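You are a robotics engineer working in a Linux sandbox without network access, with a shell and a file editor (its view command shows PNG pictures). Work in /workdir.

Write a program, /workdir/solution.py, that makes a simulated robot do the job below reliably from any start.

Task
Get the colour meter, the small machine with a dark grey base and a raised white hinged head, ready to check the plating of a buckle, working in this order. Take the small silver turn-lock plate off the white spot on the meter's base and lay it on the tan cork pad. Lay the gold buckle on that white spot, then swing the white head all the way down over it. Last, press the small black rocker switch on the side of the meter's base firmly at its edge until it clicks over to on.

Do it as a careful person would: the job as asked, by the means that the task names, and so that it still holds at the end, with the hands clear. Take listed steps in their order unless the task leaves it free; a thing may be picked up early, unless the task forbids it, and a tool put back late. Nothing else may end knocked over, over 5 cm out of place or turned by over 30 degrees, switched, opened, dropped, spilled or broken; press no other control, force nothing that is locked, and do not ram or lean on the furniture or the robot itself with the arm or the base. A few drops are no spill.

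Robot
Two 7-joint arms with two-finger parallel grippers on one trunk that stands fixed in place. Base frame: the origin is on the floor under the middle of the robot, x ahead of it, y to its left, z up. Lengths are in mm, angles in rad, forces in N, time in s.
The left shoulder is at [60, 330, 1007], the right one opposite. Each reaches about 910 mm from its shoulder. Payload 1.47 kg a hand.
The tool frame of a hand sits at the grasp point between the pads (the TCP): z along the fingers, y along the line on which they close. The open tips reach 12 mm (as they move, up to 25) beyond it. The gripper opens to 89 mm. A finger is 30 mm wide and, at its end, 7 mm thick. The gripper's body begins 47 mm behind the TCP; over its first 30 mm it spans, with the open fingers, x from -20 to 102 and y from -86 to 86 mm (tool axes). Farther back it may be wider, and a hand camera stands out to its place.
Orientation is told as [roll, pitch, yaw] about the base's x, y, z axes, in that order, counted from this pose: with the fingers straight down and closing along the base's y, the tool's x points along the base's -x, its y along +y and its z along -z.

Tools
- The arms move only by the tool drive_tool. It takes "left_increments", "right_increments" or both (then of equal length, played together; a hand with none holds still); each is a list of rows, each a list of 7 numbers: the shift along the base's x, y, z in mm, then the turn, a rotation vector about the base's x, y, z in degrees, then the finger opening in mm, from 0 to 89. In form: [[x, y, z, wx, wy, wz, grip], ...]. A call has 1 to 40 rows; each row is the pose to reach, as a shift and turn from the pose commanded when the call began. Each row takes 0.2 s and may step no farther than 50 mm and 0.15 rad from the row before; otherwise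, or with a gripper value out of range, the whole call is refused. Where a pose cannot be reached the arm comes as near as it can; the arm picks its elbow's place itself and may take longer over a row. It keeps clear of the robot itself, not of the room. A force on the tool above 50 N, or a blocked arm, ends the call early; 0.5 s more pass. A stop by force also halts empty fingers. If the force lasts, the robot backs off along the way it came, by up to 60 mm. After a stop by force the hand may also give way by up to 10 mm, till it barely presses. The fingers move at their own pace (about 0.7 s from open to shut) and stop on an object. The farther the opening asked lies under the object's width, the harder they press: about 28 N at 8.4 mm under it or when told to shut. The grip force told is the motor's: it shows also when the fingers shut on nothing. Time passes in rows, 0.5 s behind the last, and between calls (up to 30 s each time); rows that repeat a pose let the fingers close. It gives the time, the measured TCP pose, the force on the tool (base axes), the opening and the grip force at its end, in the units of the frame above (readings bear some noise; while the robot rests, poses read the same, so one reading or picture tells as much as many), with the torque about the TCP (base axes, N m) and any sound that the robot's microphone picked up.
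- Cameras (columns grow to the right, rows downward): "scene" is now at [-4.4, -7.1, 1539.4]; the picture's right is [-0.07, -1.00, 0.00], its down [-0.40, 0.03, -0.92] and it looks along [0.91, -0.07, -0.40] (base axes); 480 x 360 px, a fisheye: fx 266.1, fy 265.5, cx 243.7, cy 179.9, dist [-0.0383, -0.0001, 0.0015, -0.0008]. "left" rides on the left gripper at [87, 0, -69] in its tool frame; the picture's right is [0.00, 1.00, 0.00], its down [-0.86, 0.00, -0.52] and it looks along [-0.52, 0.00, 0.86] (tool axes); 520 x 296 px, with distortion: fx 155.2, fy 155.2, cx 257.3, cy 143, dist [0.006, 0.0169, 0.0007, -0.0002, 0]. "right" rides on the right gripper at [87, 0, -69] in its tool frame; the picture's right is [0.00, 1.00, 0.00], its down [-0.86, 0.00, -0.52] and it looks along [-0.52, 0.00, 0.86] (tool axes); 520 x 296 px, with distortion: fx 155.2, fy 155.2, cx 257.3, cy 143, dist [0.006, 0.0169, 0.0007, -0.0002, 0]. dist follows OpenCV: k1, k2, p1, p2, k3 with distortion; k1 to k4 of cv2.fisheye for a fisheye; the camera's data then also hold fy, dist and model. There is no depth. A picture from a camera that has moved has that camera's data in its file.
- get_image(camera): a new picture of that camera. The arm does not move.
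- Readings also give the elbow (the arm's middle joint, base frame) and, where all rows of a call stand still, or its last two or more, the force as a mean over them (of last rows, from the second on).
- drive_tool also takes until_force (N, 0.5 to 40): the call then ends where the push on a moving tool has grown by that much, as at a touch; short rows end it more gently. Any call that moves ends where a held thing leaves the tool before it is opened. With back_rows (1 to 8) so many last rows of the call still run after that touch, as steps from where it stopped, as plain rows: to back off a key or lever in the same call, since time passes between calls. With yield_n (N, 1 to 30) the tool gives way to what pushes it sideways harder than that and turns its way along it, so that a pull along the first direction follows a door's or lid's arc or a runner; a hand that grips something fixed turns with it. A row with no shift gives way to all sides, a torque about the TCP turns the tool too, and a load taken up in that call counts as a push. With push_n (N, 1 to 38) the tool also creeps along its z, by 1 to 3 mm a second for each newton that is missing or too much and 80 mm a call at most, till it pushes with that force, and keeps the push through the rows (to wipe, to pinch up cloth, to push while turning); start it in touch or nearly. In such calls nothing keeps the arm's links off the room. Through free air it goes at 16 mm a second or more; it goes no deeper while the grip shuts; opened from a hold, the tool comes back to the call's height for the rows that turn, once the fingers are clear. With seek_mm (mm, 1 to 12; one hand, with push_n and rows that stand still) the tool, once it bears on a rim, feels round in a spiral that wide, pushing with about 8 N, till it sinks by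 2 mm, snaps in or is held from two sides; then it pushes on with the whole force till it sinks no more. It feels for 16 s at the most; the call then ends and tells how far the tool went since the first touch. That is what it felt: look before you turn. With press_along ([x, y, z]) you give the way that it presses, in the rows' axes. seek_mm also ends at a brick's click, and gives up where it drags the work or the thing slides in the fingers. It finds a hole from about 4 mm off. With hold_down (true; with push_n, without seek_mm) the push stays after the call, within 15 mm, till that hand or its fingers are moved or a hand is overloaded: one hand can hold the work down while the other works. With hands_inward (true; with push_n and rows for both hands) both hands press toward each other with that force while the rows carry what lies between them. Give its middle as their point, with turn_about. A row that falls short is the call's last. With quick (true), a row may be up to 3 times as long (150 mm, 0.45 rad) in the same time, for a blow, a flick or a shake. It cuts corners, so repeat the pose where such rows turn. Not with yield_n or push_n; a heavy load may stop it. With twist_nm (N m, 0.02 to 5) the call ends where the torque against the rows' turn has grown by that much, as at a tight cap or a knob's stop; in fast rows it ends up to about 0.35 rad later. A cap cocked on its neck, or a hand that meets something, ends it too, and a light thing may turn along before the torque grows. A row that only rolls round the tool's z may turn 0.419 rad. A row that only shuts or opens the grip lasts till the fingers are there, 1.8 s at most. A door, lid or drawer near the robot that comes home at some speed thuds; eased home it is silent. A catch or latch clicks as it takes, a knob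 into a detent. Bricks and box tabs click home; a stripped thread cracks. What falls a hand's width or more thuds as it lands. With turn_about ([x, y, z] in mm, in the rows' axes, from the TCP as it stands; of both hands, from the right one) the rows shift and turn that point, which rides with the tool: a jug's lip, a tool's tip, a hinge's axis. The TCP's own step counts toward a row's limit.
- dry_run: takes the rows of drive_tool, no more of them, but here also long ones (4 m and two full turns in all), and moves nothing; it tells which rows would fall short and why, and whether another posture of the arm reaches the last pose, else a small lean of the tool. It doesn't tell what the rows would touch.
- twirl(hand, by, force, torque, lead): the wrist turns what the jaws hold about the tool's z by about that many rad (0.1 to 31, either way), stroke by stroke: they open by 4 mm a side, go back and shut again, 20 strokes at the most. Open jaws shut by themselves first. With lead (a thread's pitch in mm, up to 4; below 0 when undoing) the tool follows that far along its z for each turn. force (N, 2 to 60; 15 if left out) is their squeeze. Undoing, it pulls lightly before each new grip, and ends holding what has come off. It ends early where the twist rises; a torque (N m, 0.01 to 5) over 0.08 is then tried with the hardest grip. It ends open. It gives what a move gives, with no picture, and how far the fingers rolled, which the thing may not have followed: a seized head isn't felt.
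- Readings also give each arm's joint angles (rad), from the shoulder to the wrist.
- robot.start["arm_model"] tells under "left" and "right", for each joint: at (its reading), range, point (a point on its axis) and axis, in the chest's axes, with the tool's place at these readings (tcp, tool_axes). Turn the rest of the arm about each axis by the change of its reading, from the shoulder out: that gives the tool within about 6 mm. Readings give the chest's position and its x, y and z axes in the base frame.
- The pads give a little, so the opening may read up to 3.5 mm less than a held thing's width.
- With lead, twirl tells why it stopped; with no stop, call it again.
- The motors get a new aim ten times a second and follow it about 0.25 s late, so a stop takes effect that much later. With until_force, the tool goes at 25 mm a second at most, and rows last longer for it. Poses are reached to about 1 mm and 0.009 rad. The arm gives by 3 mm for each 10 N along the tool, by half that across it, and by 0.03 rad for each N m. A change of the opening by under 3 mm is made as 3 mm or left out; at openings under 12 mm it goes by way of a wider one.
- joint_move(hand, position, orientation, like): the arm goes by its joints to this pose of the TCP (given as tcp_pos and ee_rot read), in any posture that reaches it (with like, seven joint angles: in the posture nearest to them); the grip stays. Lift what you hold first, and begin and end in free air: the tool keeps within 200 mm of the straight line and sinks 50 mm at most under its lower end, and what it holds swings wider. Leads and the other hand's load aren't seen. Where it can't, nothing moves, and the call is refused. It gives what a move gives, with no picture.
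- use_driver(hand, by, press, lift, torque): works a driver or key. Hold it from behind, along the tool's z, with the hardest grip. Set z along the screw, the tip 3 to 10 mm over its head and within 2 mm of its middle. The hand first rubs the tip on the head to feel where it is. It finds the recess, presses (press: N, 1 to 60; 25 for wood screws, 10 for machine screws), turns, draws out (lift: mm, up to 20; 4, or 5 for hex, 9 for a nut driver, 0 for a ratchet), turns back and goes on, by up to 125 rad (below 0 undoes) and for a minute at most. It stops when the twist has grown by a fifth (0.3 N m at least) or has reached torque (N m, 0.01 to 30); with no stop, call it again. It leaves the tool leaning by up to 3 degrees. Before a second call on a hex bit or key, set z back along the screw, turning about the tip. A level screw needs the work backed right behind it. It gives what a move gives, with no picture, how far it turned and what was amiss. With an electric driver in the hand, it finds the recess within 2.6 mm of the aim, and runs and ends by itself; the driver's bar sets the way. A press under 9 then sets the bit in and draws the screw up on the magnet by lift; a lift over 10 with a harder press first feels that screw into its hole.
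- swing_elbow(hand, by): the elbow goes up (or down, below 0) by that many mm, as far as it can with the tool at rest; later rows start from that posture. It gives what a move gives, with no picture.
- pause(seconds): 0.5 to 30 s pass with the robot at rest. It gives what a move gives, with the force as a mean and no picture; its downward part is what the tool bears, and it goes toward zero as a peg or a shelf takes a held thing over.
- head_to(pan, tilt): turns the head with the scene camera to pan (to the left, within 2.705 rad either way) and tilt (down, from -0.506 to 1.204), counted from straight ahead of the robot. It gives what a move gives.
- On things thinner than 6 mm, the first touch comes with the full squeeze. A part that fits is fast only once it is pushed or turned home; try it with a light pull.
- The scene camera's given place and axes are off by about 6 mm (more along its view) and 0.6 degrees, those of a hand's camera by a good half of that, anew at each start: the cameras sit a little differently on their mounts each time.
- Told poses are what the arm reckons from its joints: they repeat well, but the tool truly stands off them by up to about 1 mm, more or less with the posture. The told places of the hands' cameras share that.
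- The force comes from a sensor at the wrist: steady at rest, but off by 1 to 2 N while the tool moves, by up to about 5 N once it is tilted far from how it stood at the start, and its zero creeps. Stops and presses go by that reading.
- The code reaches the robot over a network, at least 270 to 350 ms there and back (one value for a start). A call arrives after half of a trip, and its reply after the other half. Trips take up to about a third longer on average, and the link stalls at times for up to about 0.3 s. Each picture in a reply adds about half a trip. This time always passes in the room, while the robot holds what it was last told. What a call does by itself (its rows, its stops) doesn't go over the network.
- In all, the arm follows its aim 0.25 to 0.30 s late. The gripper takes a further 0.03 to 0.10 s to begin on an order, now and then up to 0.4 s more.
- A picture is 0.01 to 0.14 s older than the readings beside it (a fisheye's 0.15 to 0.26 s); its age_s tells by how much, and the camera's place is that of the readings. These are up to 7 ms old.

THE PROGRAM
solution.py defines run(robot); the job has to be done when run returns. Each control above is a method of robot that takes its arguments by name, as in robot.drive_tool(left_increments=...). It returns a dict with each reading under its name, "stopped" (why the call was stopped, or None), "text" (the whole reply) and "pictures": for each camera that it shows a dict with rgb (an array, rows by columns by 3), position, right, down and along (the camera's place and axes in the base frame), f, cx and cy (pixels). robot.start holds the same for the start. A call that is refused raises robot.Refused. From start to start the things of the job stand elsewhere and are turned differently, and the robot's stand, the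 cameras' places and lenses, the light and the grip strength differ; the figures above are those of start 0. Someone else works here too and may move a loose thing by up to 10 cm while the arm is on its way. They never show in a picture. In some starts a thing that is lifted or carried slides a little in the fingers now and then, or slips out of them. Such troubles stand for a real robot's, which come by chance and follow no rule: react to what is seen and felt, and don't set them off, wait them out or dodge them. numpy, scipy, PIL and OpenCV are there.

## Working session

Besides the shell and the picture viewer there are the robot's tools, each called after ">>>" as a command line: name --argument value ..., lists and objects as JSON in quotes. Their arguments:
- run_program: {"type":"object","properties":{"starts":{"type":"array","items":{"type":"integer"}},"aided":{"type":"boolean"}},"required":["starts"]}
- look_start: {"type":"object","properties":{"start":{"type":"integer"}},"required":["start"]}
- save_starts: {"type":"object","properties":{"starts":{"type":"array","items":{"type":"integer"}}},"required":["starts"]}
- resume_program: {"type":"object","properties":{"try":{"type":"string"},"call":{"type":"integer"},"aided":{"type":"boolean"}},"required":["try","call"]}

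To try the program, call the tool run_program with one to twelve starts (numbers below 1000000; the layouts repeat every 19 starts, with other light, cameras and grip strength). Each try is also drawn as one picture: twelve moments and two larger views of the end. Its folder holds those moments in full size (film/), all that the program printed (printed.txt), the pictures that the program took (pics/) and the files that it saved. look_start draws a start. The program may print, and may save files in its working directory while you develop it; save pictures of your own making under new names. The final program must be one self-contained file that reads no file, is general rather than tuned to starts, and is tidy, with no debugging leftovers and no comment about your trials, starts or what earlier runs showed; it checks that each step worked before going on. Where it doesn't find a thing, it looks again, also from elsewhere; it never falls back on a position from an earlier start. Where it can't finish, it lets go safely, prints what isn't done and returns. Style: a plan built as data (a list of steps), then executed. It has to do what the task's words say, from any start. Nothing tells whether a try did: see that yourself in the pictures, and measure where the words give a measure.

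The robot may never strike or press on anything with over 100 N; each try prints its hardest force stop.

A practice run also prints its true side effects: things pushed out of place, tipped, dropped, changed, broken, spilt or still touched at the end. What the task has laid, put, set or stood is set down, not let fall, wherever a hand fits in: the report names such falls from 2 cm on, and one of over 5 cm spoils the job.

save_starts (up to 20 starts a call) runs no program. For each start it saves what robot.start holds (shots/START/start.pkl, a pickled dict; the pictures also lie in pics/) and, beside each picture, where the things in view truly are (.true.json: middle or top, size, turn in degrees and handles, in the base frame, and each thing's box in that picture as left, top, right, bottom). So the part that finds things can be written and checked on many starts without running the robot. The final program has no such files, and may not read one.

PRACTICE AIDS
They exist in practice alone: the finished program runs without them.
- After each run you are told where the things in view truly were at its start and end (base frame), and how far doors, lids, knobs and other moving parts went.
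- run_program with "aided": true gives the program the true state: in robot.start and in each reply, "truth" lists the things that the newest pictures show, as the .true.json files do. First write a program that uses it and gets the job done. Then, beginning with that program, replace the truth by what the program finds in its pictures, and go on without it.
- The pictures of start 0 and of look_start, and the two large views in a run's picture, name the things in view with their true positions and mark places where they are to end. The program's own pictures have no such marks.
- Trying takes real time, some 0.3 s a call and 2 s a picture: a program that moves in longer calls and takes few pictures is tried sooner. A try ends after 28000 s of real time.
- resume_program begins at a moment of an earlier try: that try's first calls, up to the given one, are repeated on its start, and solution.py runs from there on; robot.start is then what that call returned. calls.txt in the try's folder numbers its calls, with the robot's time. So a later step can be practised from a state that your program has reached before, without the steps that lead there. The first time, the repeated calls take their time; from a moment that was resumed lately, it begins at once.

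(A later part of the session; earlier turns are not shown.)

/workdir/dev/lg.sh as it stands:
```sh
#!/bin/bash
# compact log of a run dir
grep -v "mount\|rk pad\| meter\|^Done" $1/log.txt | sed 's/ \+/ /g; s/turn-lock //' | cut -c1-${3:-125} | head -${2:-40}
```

```bash
cd /workdir && for s in 43 44; do echo == $s; dev/lg.sh runs/026_start$s 60; done
```

```text
== 43
 [4] t=16.6 right plate: 1.26 at [1 0 0] 91 err [ 1 -1 0] 1 (0.9s)
 grasp right az 1 tilt 35 roll -0 w 33 way 1 gaps [14. 25.] 0.3s
 [5] t=21.3 right plate: 1.26 at [3 1 0] 92 err [4 0 0] 2 (0.8s)
 [5] t=29.8 felt -0.1 -> 999.8 (0.0s)
DROP plate x 40 off 9
 [7] t=35.9 right plate: 1.10 at [ 57 -137 -25] 93 err [18 -7 0] 0 TILT 180 (0.8s)
 grasp right az 3 tilt 35 roll -0 w 33 way 1 gaps [14. 25.] 0.3s
 [8] t=40.0 MISS right plate: 0.62 at [ 59 -124 -25] 89 err [21 7 0] -4 TILT 180 (1.9s)
 [9] t=44.3 right plate: 0.98 at [ 59 -130 -25] 92 err [20 1 0] -1 TILT 180 (0.8s)
 grasp right az 2 tilt 35 roll -0 w 33 way 1 gaps [14. 25.] 0.3s
 [10] t=47.9 MISS right plate: 0.64 at [ 59 -126 -25] 93 err [20 5 0] -0 TILT 180 (1.9s)
 [11] t=52.3 right plate: 1.01 at [ 57 -131 -25] 92 err [19 0 0] -1 TILT 180 (0.7s)
 grasp right az 2 tilt 35 roll -0 w 33 way 1 gaps [14. 25.] 0.3s
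 [12] t=55.6 MISS right plate: 0.64 at [ 59 -126 -25] 91 err [20 5 0] -2 TILT 180 (1.8s)
 [13] t=59.9 right plate: 1.01 at [ 58 -131 -25] 93 err [20 -1 0] -0 TILT 180 (0.7s)
 grasp right az 3 tilt 35 roll -0 w 33 way 1 gaps [14. 25.] 0.3s
 [14] t=63.4 MISS right plate: 0.69 at [ 64 -126 -25] 94 err [25 5 0] 1 TILT 180 (1.9s)
 [15] t=67.6 right plate: 1.00 at [ 58 -130 -25] 92 err [19 0 0] -1 TILT 180 (0.7s)
 grasp right az 2 tilt 35 roll -0 w 33 way 1 gaps [14. 25.] 0.3s
 [16] t=71.1 MISS right plate: 0.69 at [ 64 -126 -25] 93 err [26 4 0] 0 TILT 180 (1.8s)
 [17] t=75.5 right plate: 1.00 at [ 58 -131 -25] 92 err [19 0 0] -1 TILT 180 (0.7s)
 grasp right az 2 tilt 35 roll -0 w 33 way 1 gaps [14. 25.] 0.3s
 [18] t=78.8 MISS right plate: 0.71 at [ 65 -127 -25] 94 err [27 4 0] 1 TILT 180 (2.0s)
 [19] t=83.2 right plate: 1.02 at [ 58 -131 -25] 93 err [19 -1 0] -0 TILT 180 (0.7s)
 grasp right az 3 tilt 35 roll -0 w 33 way 1 gaps [14. 25.] 0.3s
 [20] t=86.7 MISS right plate: 0.70 at [ 66 -126 -25] 93 err [27 5 0] 0 TILT 180 (1.9s)
 [21] t=91.1 right plate: 0.99 at [ 59 -131 -25] 93 err [20 0 0] 0 TILT 180 (0.8s)
 grasp right az 3 tilt 35 roll -0 w 33 way 1 gaps [14. 25.] 0.3s
 [22] t=94.5 MISS right plate: 0.65 at [ 59 -126 -25] 89 err [20 5 0] -4 TILT 180 (2.0s)
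 [23] t=98.9 right plate: 1.01 at [ 58 -131 -25] 92 err [19 0 0] -1 TILT 180 (0.7s)
== 44
 [5] t=23.6 MISS right plate: 0.69 at [-44 -39 0] 75 err [-45 -39 -2] -15 (1.7s)
 [6] t=29.5 right plate: 1.24 at [2 0 0] 91 err [ 2 0 -2] 1 (0.9s)
 grasp right az 1 tilt 35 roll -0 w 33 way 1 gaps [14. 25.] 0.4s
 [7] t=32.4 MISS right plate: 0.73 at [32 -7 0] 102 err [-46 -7 -2] 12 (1.8s)
 [8] t=36.8 MISS right plate: 0.70 at [46 9 0] 132 err [-31 9 -2] 42 (1.8s)
 [9] t=41.4 right plate: 1.02 at [80 0 0] 89 err [ 3 -1 -2] -1 (0.7s)
 grasp NONE 0.2s
 drag right az 60 tilt 68 roll 165 w 0 way 2 gaps [14. 25.] 1.0s
 [10] t=50.8 right plate: 1.14 at [79 2 0] 91 err [ 2 2 -2] 1 (0.7s)
 [12] t=65.8 MISS right plate: 0.68 at [15 1 0] 91 err [12 1 -2] -0 (2.0s)
 [13] t=75.3 right plate: 1.24 at [ 5 -1 0] 91 err [ 2 0 -2] -0 (0.8s)
 grasp right az 1 tilt 38 roll -0 w 33 way 1 gaps [14. 25.] 0.3s
 [14] t=78.0 right plate: 1.30 at [6 0 0] 92 err [ 3 0 -2] 1 (0.9s)
 [14] t=86.6 felt 0.9 -> 999.2 (0.0s)
DROP plate pad -1
 [16] t=93.7 right plate: 1.22 at [ -70 -168 -18] 264 slope 16 up 242 err [-3 -3 6] -2 TILT 16 (1.8s)
 grasp right posture+3 az 99 tilt 21 roll -17 w 22 way 1 gaps [14. 25.] 0.5s
 [17] t=112.5 right plate: 1.13 at [ -70 -169 -18] 267 slope 19 up 241 err [-2 -4 6] 1 TILT 16 (2.0s)
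DROP plate pad 5
 [19] t=129.6 MISS right plate: 0.63 at [-64 -64 0] 89 err [10 96 24] 56 TILT 13 (1.7s)
 [20] t=147.0 right plate: 1.13 at [ -70 -164 -20] 392 slope 14 up 260 err [ 2 -3 4] -1 TILT 13 (1.8s)
 grasp right az -67 tilt 46 roll 13 w 33 way 1 gaps [11. 25.] 0.4s
 [21] t=152.6 right plate: 1.20 at [ -72 -164 -20] 393 slope 11 up 243 err [ 1 -3 4] 0 TILT 13 (2.0s)
 [24] t=174.9 right plate: 0.98 at [ -88 -218 -17] 90 err [-1 -2 -1] -1 (0.9s)
 [26] t=185.9 MISS left buckle: 0.05 at [ 13 285 -25] 97 err [ 14 -112 -1] -73 (0.3s)
 [27] t=202.9 left buckle: 1.08 at [ -2 396 -25] 171 err [ 0 0 -1] 1 (0.9s)
 grasp left posture-3 az 81 tilt 35 roll -0 w 57 way 1 gaps [12. 25.] 0.4s
 [28] t=219.8 left buckle: 0.87 at [ -1 398 -25] 168 err [ 0 1 -1] -2 (0.8s)
 [28] t=228.7 felt 0.9 -> 1000.1 (0.0s)
DROP buckle x -8 off 11
 [30] t=236.6 left buckle: 0.79 at [-13 84 -10] -86 slope 39 up -104 err [-2 -1 15] 4 TILT 37 (1.1s)
 grasp left posture+3 az -36 tilt 47 roll 55 w 57 way 1 gaps [ 8. 25.] 0.9s
 [31] t=253.7 left buckle: 0.92 at [-12 85 -11] -89 slope 39 up -97 err [-1 -1 14] 1 TILT 37 (1.0s)
 [33] t=265.8 left buckle: 0.95 at [-11 85 -12] -91 slope 39 up -95 err [ 1 -1 13] -1 TILT 37 (1.2s)
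 grasp left az -45 tilt 49 roll 57 w 57 way 2 gaps [ 5. 25.] 1.7s
 [34] t=271.9 left buckle: 0.97 at [-11 85 -12] -93 slope 37 up -92 err [ 1 -1 13] -3 TILT 37 (1.1s)
 [36] t=283.8 left buckle: 0.91 at [-10 85 -12] -92 slope 38 up -99 err [ 2 -1 13] -2 TILT 37 (1.2s)
 grasp left az -47 tilt 47 roll 57 w 57 way 1 gaps [ 6. 25.] 1.4s
 [37] t=289.9 left buckle: 1.00 at [-11 85 -12] -93 slope 39 up -89 err [ 1 -1 13] -3 TILT 37 (1.1s)
 [39] t=302.8 left buckle: 0.97 at [-10 85 -12] -93 slope 38 up -100 err [ 2 -1 13] -3 TILT 37 (1.2s)
 grasp left az -49 tilt 47 roll 57 w 57 way 1 gaps [ 6. 25.] 1.7s
 [40] t=308.4 left buckle: 1.05 at [ -9 85 -12] -93 slope 37 up -94 err [ 2 -1 13] -3 TILT 37 (1.0s)
 [42] t=321.3 left buckle: 0.98 at [-10 85 -12] -93 slope 39 up -98 err [ 2 -1 13] -3 TILT 37 (1.3s)
 grasp left az -47 tilt 48 roll 57 w 57 way 1 gaps [ 6. 25.] 1.2s
 [43] t=326.4 left buckle: 1.00 at [-11 85 -12] -93 slope 39 up -93 err [ 1 -2 13] -3 TILT 37 (1.2s)
 [45] t=338.8 left buckle: 0.94 at [-12 85 -12] -90 slope 35 up -87 err [ 1 -1 13] -0 TILT 37 (1.3s)
 grasp left posture-3 az 13 tilt 2 roll 77 w 49 way 1 gaps [14. 25.] 0.6s
 [46] t=356.5 left buckle: 1.04 at [-12 86 -12] -92 slope 41 up -94 err [ 1 0 13] -2 TILT 37 (1.0s)
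DROP buckle x -3 off 12
 [48] t=372.7 left buckle: 0.51 at [ -6 93 -25] 12 err [-1 0 0] 2 (0.8s)
 grasp left posture+3 az -85 tilt 41 roll -0 w 61 way 1 gaps [ 4. 25.] 0.3s
 [49] t=389.2 left buckle: 0.93 at [ -6 89 -25] 12 err [-1 -3 0] 2 (0.9s)
 grasp NONE 0.2s
 drag left posture-3 az -0 tilt 35 roll 75 w 0 way 1 gaps [14. 25.] 1.1s
 [50] t=406.3 left buckle: 0.77 at [ -6 93 -25] 16 err [-1 1 0] 6 (1.1s)
 [52] t=420.5 left buckle: 0.97 at [ -6 137 -25] 10 err [-1 1 0] 3 (0.9s)
Stopped: the buckle could not be laid in its place. Not done: lay the buckle on the white spot.
```

```bash
cd /workdir; cat dev/build.sh; wc -l src/*.py; ls dev; ls runs | tail -8
```

```text
#!/bin/bash
cd /workdir/src
case $1 in
 aided) cat a_model.py b_hand.py c_eyes.py d_plan.py e_job.py ../dev/aided.py ../dev/trace.py > ../solution.py;;
 trace) cat a_model.py b_hand.py c_eyes.py c_find.py d_plan.py e_job.py ../dev/trace.py ../dev/trace2.py > ../solution.py;;
 final) cat a_model.py b_hand.py c_eyes.py c_find.py d_plan.py e_job.py > ../solution.py;;
esac
  311 src/a_model.py
  147 src/b_hand.py
  143 src/c_eyes.py
  411 src/c_find.py
  213 src/d_plan.py
  303 src/e_job.py
 1528 total
aided.py
build.sh
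cache.pkl
cam.py
col.py
collect.py
crops.py
drops.py
ed.py
ev.py
ex1.py
ex2.py
ex3.py
ex4.py
ex5.py
ex6.py
ex7.py
exp.sh
exp_rocker.py
fing.py
fit4.py
geo.py
kin.py
knob.py
lg.sh
lib.py
mkcache.py
mont.py
show4.py
spot.py
t1.py
t10.py
t11.py
t12.py
t2.py
t3.py
t4.py
t5.py
t6.py
t7.py
t8.py
t9.py
trace.py
trace2.py
wire.py
022_start38
023_start33
024_start38
025_start33
026_start43
026_start44
026_start45
026_start46
```

```bash
cd /workdir; cat src/a_model.py
```

```text
"""Gets the colour meter ready to check the plating of a buckle.

Lengths are in mm, forces in N and angles in degrees, except for joint angles (rad).
"""
from dataclasses import dataclass, replace
from functools import cached_property, lru_cache, partial
from itertools import islice, product

import cv2
import numpy as np
from scipy.optimize import minimize
from scipy.spatial.transform import Rotation

X, Y, Z = np.eye(3)


class Unfinished(Exception):
    """A step could not be done."""


# ---------------------------------------------------------------- geometry

def turn(axis, degrees):
    """The matrix of a turn about a unit axis."""
    x, y, z = axis
    cross = np.array([[0, -z, y], [z, 0, -x], [-y, x, 0]])
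    angle = np.radians(degrees)
    return np.eye(3) + np.sin(angle) * cross + (1 - np.cos(angle)) * cross @ cross


def turn_onto(vector, goal):
    """The matrix of the least turn that takes one direction to another."""
    return Rotation.align_vectors([goal], [vector])[0].as_matrix()


def heading(azimuth):
    return turn(Z, azimuth)[:, 0]


def azimuth_of(vector):
    return np.degrees(np.arctan2(vector[1], vector[0]))


def wrap(angle, period=360):
    return (angle + period / 2) % period - period / 2


def corners(low, high):
    return np.array(list(product(*zip(low, high))), float)


def box_distance(points, low, high):
    """The signed distance of points from a box."""
    beyond = np.maximum(np.subtract(low, points), points - np.asarray(high))
    return np.linalg.norm(np.maximum(beyond, 0), axis=-1) + np.minimum(beyond.max(-1), 0)


@dataclass(frozen=True)
class Place:
    """Where a thing lies: the middle of its underside, its turn, and how far and which way it slopes up."""
    at: np.ndarray
    yaw: float = 0.0
    slope: float = 0.0
    uphill: float = 0.0

    @cached_property
    def axes(self):
        level = turn(Z, self.yaw)
        return turn(heading(self.uphill - 90), self.slope) @ level if self.slope else level

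    @property
    def normal(self):
        return self.axes[:, 2]

    def to_world(self, points):
        return np.asarray(points, float) @ self.axes.T + self.at

    def to_local(self, points):
        return (points - self.at) @ self.axes

    def shifted(self, shift):
        return replace(self, at=self.at + shift)

    def apart(self, other):
        return np.linalg.norm((self.at - other.at)[:2])


@dataclass(frozen=True)
class Pose:
    """A hand's grasp point, its tool axes and its finger opening."""
    at: np.ndarray
    axes: np.ndarray
    opening: float

    def shifted(self, shift):
        return replace(self, at=self.at + shift)

    def opened(self, opening):
        return replace(self, opening=opening)

    def turn_from(self, other):
        """The rotation vector (degrees) that takes the other pose's axes to these."""
        return Rotation.from_matrix(self.axes @ other.axes.T).as_rotvec(degrees=True)

    def backed(self, back, up, normal=Z):
        """The pose drawn back against the way that the fingers point, and raised off a surface."""
        ahead = np.cross(normal, np.cross(self.axes[:, 2], normal))
        return self.shifted(up * normal - back * ahead / np.linalg.norm(ahead))


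FINGERS_DOWN = np.diag([-1.0, 1.0, -1.0])


def attitude(azimuth, tilt, roll=0):
    """Tool axes with the fingers leant from straight down toward an azimuth."""
    return turn(Z, azimuth) @ turn(Y, -tilt) @ FINGERS_DOWN @ turn(Z, roll)


def subdivide(start, poses, step, turn_step=6):
    """Evenly spaced poses on the straight lines from start through the poses."""
    path = []
    for end in poses:
        shift, spin = end.at - start.at, end.turn_from(start)
        count = int(max(np.linalg.norm(shift) / step, np.linalg.norm(spin) / turn_step)) + 1
        for part in np.arange(1, count + 1) / count:
            axes = Rotation.from_rotvec(spin * part, degrees=True).as_matrix() @ start.axes
            path.append(Pose(start.at + shift * part, axes, end.opening))
        start = end
    return path


# ---------------------------------------------------------------- the things of the job

@dataclass(frozen=True)
class Kind:
    name: str
    length: float
    width: float
    thickness: float
    height: float
    grip: tuple = None    # the length and width of the part to take it by
    floor: float = 0      # how high above the underside the finger tips come down beside that part

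    def box(self):
        return (-self.length / 2, -self.width / 2, 0), (self.length / 2, self.width / 2, self.height)


PLATE = Kind("turn-lock plate", 42, 28, 3, 17, grip=(21, 10), floor=4)
BUCKLE = Kind("buckle", 45, 37, 5, 5, grip=(45, 37))
PAD = Kind("cork pad", 120, 90, 8, 8)
METER, SPOT = "colour meter", "white spot"
KNOB = (-10.5, -2.3, 8.5), (10.5, 2.3, 16.5)

# The meter's frame has its origin on top of the base, under the lowered head's nose; x is toward the hinge.
BASE = (-65, -70, -25), (145, 70, 0)
PILLAR = (107, -38, 0), (145, 38, 50)
LABEL = [(-65.5, y, z) for y, z in ((25, -2), (-25, -2), (-25, -23), (25, -23), (25, -2))]
ROCKER = (33, -80, -22), (57, -70, -4)
ROCKER_EDGE = np.array([45, -78, -4.0])
BASE_HEIGHT = 25
BASE_ROUNDING = 6
SPOT_MIDDLE = np.array([-5, 0, 0.5])
SPOT_RADIUS = 21
HINGE = np.array([105, 0, 55.0])
HEAD_RAISED = 64.5
# The head's frame has its origin on the hinge and lies like the meter's when the head is down.
HEAD = (-148, -37, -26), (-10, 37, 25)
NOSE = (-118, -13, -51), (-92, 13, -26)
HANDLE = (-184, -32, -18), (-145, 32, -10)
HANDLE_BAR = np.array([-179.5, 0, -14.0])

USUAL_BENCH_HEIGHT = 1000
CLUTTER_HEIGHT = 200


def on_head(points, angle):
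    """Points of the head in the meter's frame, with the head raised by an angle."""
    return np.asarray(points, float) @ turn(Y, angle).T + HINGE


# ---------------------------------------------------------------- the gripper's shape

CAMERA = np.array([87, 0, -69.0])


def shell(low, high, step):
    """Points on the faces of a box."""
    ticks = [np.linspace(a, b, int(np.ceil((b - a) / step)) + 1) for a, b in zip(low, high)]
    points = np.array(list(product(*ticks)))
    return points[(np.isclose(points, low) | np.isclose(points, high)).any(1)]


def link_angle(opening):
    return np.arccos((opening / 2 - 8.9) / 55)


def tip_reach(opening):
    """How far the finger tips stand beyond the grasp point."""
    return 55 * np.sin(link_angle(opening)) - 30


def tip_corners(opening):
    outer = opening / 2 + 7
    return np.array(list(product((-15, 15), (-outer, outer), [tip_reach(opening)])))


@lru_cache(None)
def gripper_shape(opening):
    """Points on the fingers, and on the rest of the hand, in the tool's frame."""
    tip, inner = tip_reach(opening), opening / 2
    swing = link_angle(opening) - np.radians(26.8)
    knuckle = np.array([0, 35 + 55.5 * np.cos(swing), 55.5 * np.sin(swing) - 91])
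    finger = np.vstack([shell((-15, inner, tip - 14), (15, inner + 7, tip), 8),
                        shell((-15, inner, tip - 50), (15, inner + 13, tip - 14), 13)])
    links = np.vstack([np.linspace(end, knuckle, 6) + side * X
                       for end in ((0, inner + 13, tip - 42), (0, 45, -90)) for side in (-9, 9)])
    across, along, back = shell((-1, -1, 0), (1, 1, 1), 0.15).T
    body = np.c_[across * (25 + 11 * back), along * (53 - 11 * back), -47 - 103 * back]
    wrist = [40 * heading(a) - b * Z for a in range(0, 360, 20) for b in range(150, 291, 20)]
    connector = shell((-56, -20, -112), (-30, 20, -85), 10)
    camera = shell((-12.5, -12.5, -25), (12.5, 12.5, 0), 13) @ turn(Y, -31.3).T + CAMERA
    stalk = np.linspace((36, 0, -125), (88, 0, -92), 6)
    mirror = (1, -1, 1)
    return (np.vstack([finger, finger * mirror]),
            np.vstack([links, links * mirror, body, wrist, connector, camera, stalk]))


def tips_on(point, axes, opening):
    """The pose in which the middle of the finger tips' lowest edge is at a point."""
    corners = tip_corners(opening) @ axes.T
    lowest = corners[corners[:, 2] < corners[:, 2].min() + 0.5].mean(0)
    return Pose(point - lowest, axes, opening)


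# ---------------------------------------------------------------- what is known of the bench

class Workplace:
    """The last known places of the things, and the room that they leave the hands."""

    def __init__(self):
        self.meter = None
        self.head_angle = HEAD_RAISED
        self.things = {}
        self.bench_map = None

    @property
    def bench_height(self):
        return self.meter.at[2] - BASE_HEIGHT

    def support(self, points, kind=None):
        """The points brought to the height of the surface on which a thing there would lie."""
        on_base = box_distance(self.meter.to_local(points)[..., :2], BASE[0][:2], BASE[1][:2]) < 0
        on_pad = (self.margin_on_pad(points) > 0) & (kind is not PAD)
        heights = self.bench_height + np.maximum(on_base * BASE_HEIGHT, on_pad * PAD.height)
        return points * (1, 1, 0) + heights[..., None] * Z

    def steps(self):
        """The edges on which a thing may lean: the two ends of each one's foot, and its height."""
        bodies = [(self.meter, BASE), (self.meter, ROCKER)]
        if PAD in self.things:
            bodies.append((self.things[PAD], PAD.box()))
        for place, box in bodies:
            top = place.to_world(corners(*box)[[1, 5, 7, 3, 1]])
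            height = top[0, 2] - self.bench_height
            for start, end in zip(top, top[1:]):
                yield start - height * Z, end - height * Z, height

    def margin_on_pad(self, points):
        if PAD not in self.things:
            return np.full(points.shape[:-1], -np.inf)
        low, high = PAD.box()
        return -box_distance(self.things[PAD].to_local(points)[..., :2], low[:2], high[:2])

    def from_meter(self, points, ignore=None):
        local = self.meter.to_local(points)
        in_head = (local - HINGE) @ turn(Y, self.head_angle)
        return np.min([box_distance(local, *box) for box in (BASE, PILLAR, ROCKER)]
                      + [box_distance(in_head, *box) for box in (HEAD, NOSE, HANDLE) if box is not ignore], axis=0)

    def distance(self, points, ignore=None):
        """The distance of points from the bench top, the meter and the loose things."""
        return np.min([points[:, 2] - self.bench_height, self.from_meter(points, ignore)]
                      + [box_distance(place.to_local(points), *kind.box())
                         for kind, place in self.things.items() if kind is not ignore], axis=0)

    def possible(self, kind, place):
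        """Tells whether a thing could rest so: not in the meter or the pad, and held up by them if it slopes."""
        level = 0 if place.slope else PAD.height / 2
        section = place.to_world(shell(*np.multiply(kind.box(), (1, 1, 0)), 3) + level * Z)
        gap = self.from_meter(section).min()
        if PAD in self.things and kind is not PAD:
            gap = min(gap, box_distance(self.things[PAD].to_local(section), *PAD.box()).min())
        if not place.slope:
            return gap > 0.1 - level
        return 7 < place.slope < 75 and abs(gap) < 3.5 and abs(section[:, 2].min() - self.bench_height) < 3.5

    def clutter_distance(self, points):
        """The distance of points from whatever else stands on the bench."""
        above = points[:, 2] - self.bench_height - CLUTTER_HEIGHT
        return np.maximum(self.bench_map.from_clutter(points), above)

    def clearance(self, pose, ignore=None):
        """The hand's gaps to the known things and to clutter; finger tips may rest on a top."""
        fingers, rest = (part @ pose.axes.T + pose.at for part in gripper_shape(round(pose.opening)))
        fingers[:, 2] = np.maximum(fingers[:, 2], fingers[:, 2].min() + 12)
        points = np.vstack([fingers, rest])
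        return np.array([self.distance(points, ignore).min(), self.clutter_distance(points).min()])

    def in_sight(self, eye, point):
        line = np.linspace(point + 20 * Z, eye, 20)
        return self.distance(line).min() > 2
```

```bash
cd /workdir; cat src/b_hand.py src/c_eyes.py
```

```text
# ---------------------------------------------------------------- the arms

class Chain:
    """An arm's kinematics, to tell beforehand whether it can follow a path."""
    JOINT_MARGIN = 0.1
    STRAIGHTEST_ELBOW = 0.35

    def __init__(self, start, side):
        model = start["arm_model"][side]
        self.zero = np.array(model["at"])
        self.low, self.high = np.array(model["range"]).T
        self.low[3] = self.STRAIGHTEST_ELBOW
        chest, origin = np.array(start["chest axes"]), np.array(start["chest position"])
        self.points = np.array(model["point"]) @ chest + origin
        self.axes = np.array(model["axis"]) @ chest
        self.tcp = np.array(model["tcp"]) @ chest + origin
        self.tool = (np.array(model["tool_axes"]) @ chest).T

    def forward(self, joints):
        """The tool's place and axes, and each joint's point and axis."""
        spin, shift, points, axes = np.eye(3), np.zeros(3), [], []
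        for point, axis, angle in zip(self.points, self.axes, np.degrees(joints - self.zero)):
            points.append(spin @ point + shift)
            axes.append(spin @ axis)
            spin = spin @ turn(axis, angle)
            shift = points[-1] - spin @ point
        return spin @ self.tcp + shift, spin @ self.tool, np.array(points), np.array(axes)

    def follow(self, joints, path):
        """The joint angles after a path of short steps, or None if the arm cannot follow it."""
        for pose in path:
            for _ in range(8):
                tcp, tool, points, axes = self.forward(joints)
                miss = np.r_[(pose.at - tcp) / 300, np.cross(tool.T, pose.axes.T).sum(0) / 2]
                if np.linalg.norm(miss) < 0.004:
                    break
                jacobian = np.vstack([np.cross(axes, tcp - points).T / 300, axes.T])
                joints = joints + jacobian.T @ np.linalg.solve(jacobian @ jacobian.T + 1e-3 * np.eye(6), miss)
            else:
                return None
            if np.minimum(joints - self.low, self.high - joints).min() < self.JOINT_MARGIN:
                return None
        return joints


@dataclass(frozen=True)
class Hold:
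    """What a hand holds and at which opening; the thing's place and its normal are in the tool's frame."""
    kind: Kind
    width: float
    offset: np.ndarray
    normal: np.ndarray

    @classmethod
    def of(cls, kind, place, pose, width):
        return cls(kind, width, (place.at - pose.at) @ pose.axes * (1, 0, 1), place.normal @ pose.axes)

    def point(self, pose):
        return pose.at + pose.axes @ self.offset


class Hand:
    """One arm with its gripper and camera."""
    # Ready postures in front of the bench: the outward azimuth of the fingers, and joint angles
    # like the wanted ones. The last joint cannot pass through a half turn, hence one on each side.
    POSTURES = [(25, (0.0, -0.6, 0.0, 2.1, -0.1, 1.1, -2.7)),
                (-25, (0.0, -0.6, 0.0, 2.1, 0.1, 1.1, 2.7))]
    PARKED_JOINTS = (-0.2, -0.75, -0.2, 2.07, -0.25, 1.67, -2.5)
    MAX_ROWS = 40

    def __init__(self, link, side):
        self.link, self.side = link, side
        self.outward = 1 if side == "left" else -1
        self.chain = Chain(link.reading, side)
        self.opening = float(self.read("width"))
        self.holding = None
        self.parked = False
        self.postures = [self.ready_posture(*posture) for posture in self.POSTURES]

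    def ready_posture(self, azimuth, like):
        pose = Pose(np.array([380, self.outward * 330, 1180.0]), attitude(self.outward * azimuth, 30), 60)
        seed = Pose(*self.chain.forward(np.array(like))[:2], 60)
        return pose, self.chain.follow(np.array(like), subdivide(seed, [pose], 30))

    def read(self, name):
        return np.array(self.link.reading[f"{self.side}_{name}"])

    @property
    def pose(self):
        axes = Rotation.from_euler("xyz", self.read("ee_rot")).as_matrix() @ FINGERS_DOWN
        return Pose(self.read("tcp_pos"), axes, self.opening)

    def drive(self, poses, step=25, **options):
        """Moves in straight lines through the poses; tells whether nothing stopped the hand."""
        path = subdivide(self.pose, poses, step)
        self.parked = False
        for first in range(0, len(path), self.MAX_ROWS):
            here, part = self.pose, path[first:first + self.MAX_ROWS]
            rows = [[*map(float, (*(p.at - here.at), *p.turn_from(here), p.opening))] for p in part]
            self.opening = part[-1].opening
            if self.link.call("drive_tool", **{f"{self.side}_increments": rows}, **options)["stopped"]:
                return False
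        return np.linalg.norm(self.pose.at - path[-1].at) < 8

    def feel(self, pose, force, step=2):
        """Moves slowly toward a pose; tells whether it touched something on the way."""
        self.drive([pose], step, until_force=force)
        return bool(self.link.reading["stopped"])

    def grip(self, opening):
        """Opens or shuts the fingers; gives the opening that they come to."""
        pose = self.pose.opened(opening)
        self.drive([pose, pose])
        return float(self.read("width"))

    def take_posture(self, pose, joints):
        """Goes by the joints, through free air."""
        orientation = Rotation.from_matrix(pose.axes @ FINGERS_DOWN).as_euler("xyz")
        self.parked = False
        self.link.call("joint_move", hand=self.side, position=pose.at.tolist(),
                       orientation=orientation.tolist(), like=[float(j) for j in joints])

    def park(self):
        """Takes the hand out of the scene camera's view of the bench."""
        if not self.parked:
            pose = Pose(np.array([280, self.outward * 500, 1180.0]), attitude(self.outward * 60, 10), 60)
            self.take_posture(pose, self.PARKED_JOINTS)
            self.parked = True


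class Link:
    """The line to the robot: keeps its newest readings and what it has heard."""

    def __init__(self, robot):
        self.robot, self.reading, self.heard = robot, robot.start, []

    def call(self, name, **arguments):
        reply = getattr(self.robot, name)(**arguments)
        self.reading = {**self.reading, **reply}
        if reply.get("heard"):
            self.heard.append(str(reply["heard"]))
        return reply

    def picture(self, camera):
        return self.call("get_image", camera=camera)["pictures"][camera]


# ---------------------------------------------------------------- pictures

def ramp(values, low, high):
    return np.clip((values - low) / (high - low), 0, 1)


class Picture:
    """A camera's picture, with maps of its edges and of the colours that matter."""

    def __init__(self, shot, eye_shift=0.0):
        self.shot = shot
        self.eye = np.array(shot["position"]) + eye_shift
        self.axes = np.array([shot["right"], shot["down"], shot["along"]])
        rgb = shot["rgb"].astype(np.float32)
        red, green, blue = np.log(rgb + 8).transpose(2, 0, 1)
        self.colour = np.dstack([green, red - green, green - blue])
        edges = self.edge_map(rgb)
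        self.maps = {"edges": edges, "busy": np.linalg.norm(edges, axis=-1), "black": ramp(green, 4.3, 3.7)}

    @staticmethod
    def edge_map(rgb):
        """Each pixel's edge as a vector: twice its normal's angle, and a strength below 1."""
        rgb = cv2.GaussianBlur(rgb, (0, 0), 0.6)
        du, dv = (cv2.Scharr(rgb, -1, *order) / 32 for order in ((1, 0), (0, 1)))
        tensor = np.dstack([(du * du - dv * dv).mean(2), (2 * du * dv).mean(2), (du * du + dv * dv).mean(2)])
        tensor = cv2.GaussianBlur(tensor, (0, 0), 0.6)
        contrast = np.sqrt(tensor[..., 2:]) + 1e-3
        return tensor[..., :2] / (contrast * (contrast + 8))

    def map_colours(self, wood):
        """Maps the colours by how they differ from the bench's wood, which cancels the light's cast."""
        light, red, yellow = (cv2.GaussianBlur(self.colour, (0, 0), 0.6) - wood.astype(np.float32)).transpose(2, 0, 1)
        grey = ramp(red + yellow, -0.1, -0.3)
        self.maps.update(
            grey=grey * ramp(light, 0.5, 0.3),
            white=grey * ramp(light, 0.1, 0.4),
            gold=ramp(yellow - red, 0.05, 0.35) * ramp(yellow, -0.05, 0.1),
            cork=ramp(yellow - red, 0.05, 0.15) * ramp(yellow, -0.03, 0.04) * ramp(red, 0.16, 0.06),
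            shine=np.clip(3 * (light - cv2.medianBlur(light.copy(), 5)), -1, 1))

    def covered(self, points, radius, blur=1):
        """The pixels on which balls round the points show."""
        mask = np.zeros(self.colour.shape[:2], np.uint8)
        depths = (points - self.eye) @ self.axes[2]
        for pixel, depth in zip(self.pixels(points[depths > 25]), depths[depths > 25]):
            cv2.circle(mask, tuple(np.rint(pixel).astype(int).tolist()), int(radius * self.shot["f"] / depth) + blur, 1, -1)
        return mask > 0

    def blank(self, points):
        """Leaves out of all maps what is hidden behind the points."""
        hidden = self.covered(points, 6)
        for image in (self.colour, *self.maps.values()):
            image[hidden] = np.nan

    def discount(self, points):
        """Weakens the edges at points where they are known to belong to something else."""
        known = self.covered(points, 1.5, 2)
        for name in ("edges", "busy", "shine"):
            self.maps[name][known] *= 0.25

    def pixels(self, points):
        shot, k = self.shot, self.shot["dist"]
        x, y, z = np.moveaxis((points - self.eye) @ self.axes.T, -1, 0)
        if shot["model"] == "fisheye":
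            radius = np.hypot(x, y) + 1e-9
            angle = np.arctan2(radius, z)
            scale = angle * np.polyval([*k[3::-1], 1], angle ** 2) / radius
            u, v = x * scale, y * scale
        else:
            x, y = x / np.maximum(z, 1e-3), y / np.maximum(z, 1e-3)
            square = x * x + y * y
            scale = np.polyval([k[4], k[1], k[0], 1], np.minimum(square, 5))
            u = x * scale + 2 * k[2] * x * y + k[3] * (square + 2 * x * x)
            v = y * scale + 2 * k[3] * x * y + k[2] * (square + 2 * y * y)
        return np.stack([shot["f"] * u + shot["cx"], shot["fy"] * v + shot["cy"]], -1)

    def sample(self, image, points):
        """An image's values where points show in it; not a number for points out of view."""
        pixels = np.clip(self.pixels(points), -9, 9999).astype(np.float32).reshape(-1, 2)
        rows = np.resize(pixels, (len(pixels) // 64 + 1, 64, 2))
        values = cv2.remap(image, rows, None, cv2.INTER_LINEAR, borderValue=(np.nan,) * 4)
        return values.reshape(-1, *image.shape[2:])[:len(pixels)].reshape(points.shape[:-1] + image.shape[2:])

    def shows(self, points):
        return np.isfinite(self.sample(self.colour, points)[:, 0])

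    def shadow(self, points, height):
        """Where the lines of sight through points meet a level."""
        rays = points - self.eye
        return self.eye + rays * (height - self.eye[2]) / rays[..., 2:]


class BenchMap:
    """The bench top from above: its outline, and what else stands on it."""
    CELL = 5
    SIZE = (220, 380)

    def __init__(self, picture, height):
        self.picture = picture
        self.corner = np.array([250.0, -950.0, height])
        colour = cv2.blur(np.nan_to_num(picture.sample(picture.colour, self.points())), (3, 3))
        self.wood = np.median(colour[colour[..., 1:].sum(-1) > 0.15], axis=0)
        for _ in range(3):
            self.bare = (np.abs(colour - self.wood) < (0.5, 0.11, 0.11)).all(-1)
            self.wood = np.median(colour[self.bare], axis=0)
        solid = cv2.morphologyEx(self.bare.astype(np.uint8), cv2.MORPH_OPEN, np.ones((5, 5)))
        _, labels, stats, _ = cv2.connectedComponentsWithStats(solid)
        top = labels == 1 + np.argmax(stats[1:, cv2.CC_STAT_AREA])
        self.top = cv2.fillConvexPoly(np.zeros(self.SIZE, np.uint8), cv2.convexHull(cv2.findNonZero(top.astype(np.uint8))), 1)
        self.edge = self.signed_distance(1 - self.top)
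        self.clutter = None

    def move(self, shift):
        self.corner = self.corner + shift

    def points(self):
        return self.corner + self.CELL * np.dstack([*np.indices(self.SIZE), np.zeros(self.SIZE)])

    def points_on_top(self, every):
        return self.points()[::every, ::every][self.top[::every, ::every] > 0]

    def signed_distance(self, mask):
        return self.CELL * (cv2.distanceTransform(1 - mask, cv2.DIST_L2, 5) - cv2.distanceTransform(mask, cv2.DIST_L2, 5))

    def cells(self, points):
        return np.clip(np.rint((points - self.corner)[..., :2] / self.CELL), 0, np.subtract(self.SIZE, 1)).astype(np.int32)

    def mark_clutter(self, known):
        """Takes for clutter all on the top that is neither wood nor within the known bodies."""
        explained = np.zeros(self.SIZE, np.uint8)
        for body in known:
            outline = cv2.convexHull(self.cells(self.picture.shadow(body, self.corner[2]))[:, ::-1].copy())
            cv2.fillConvexPoly(explained, outline, 1)
        mask = self.top & ~self.bare & (1 - cv2.dilate(explained, np.ones((7, 7))))
        self.clutter = self.signed_distance(cv2.morphologyEx(mask, cv2.MORPH_OPEN, np.ones((9, 9))))

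    def from_clutter(self, points):
        return self.clutter[tuple(np.moveaxis(self.cells(points), -1, 0))]

    def from_edge(self, points):
        return self.edge[tuple(np.moveaxis(self.cells(points), -1, 0))]
```

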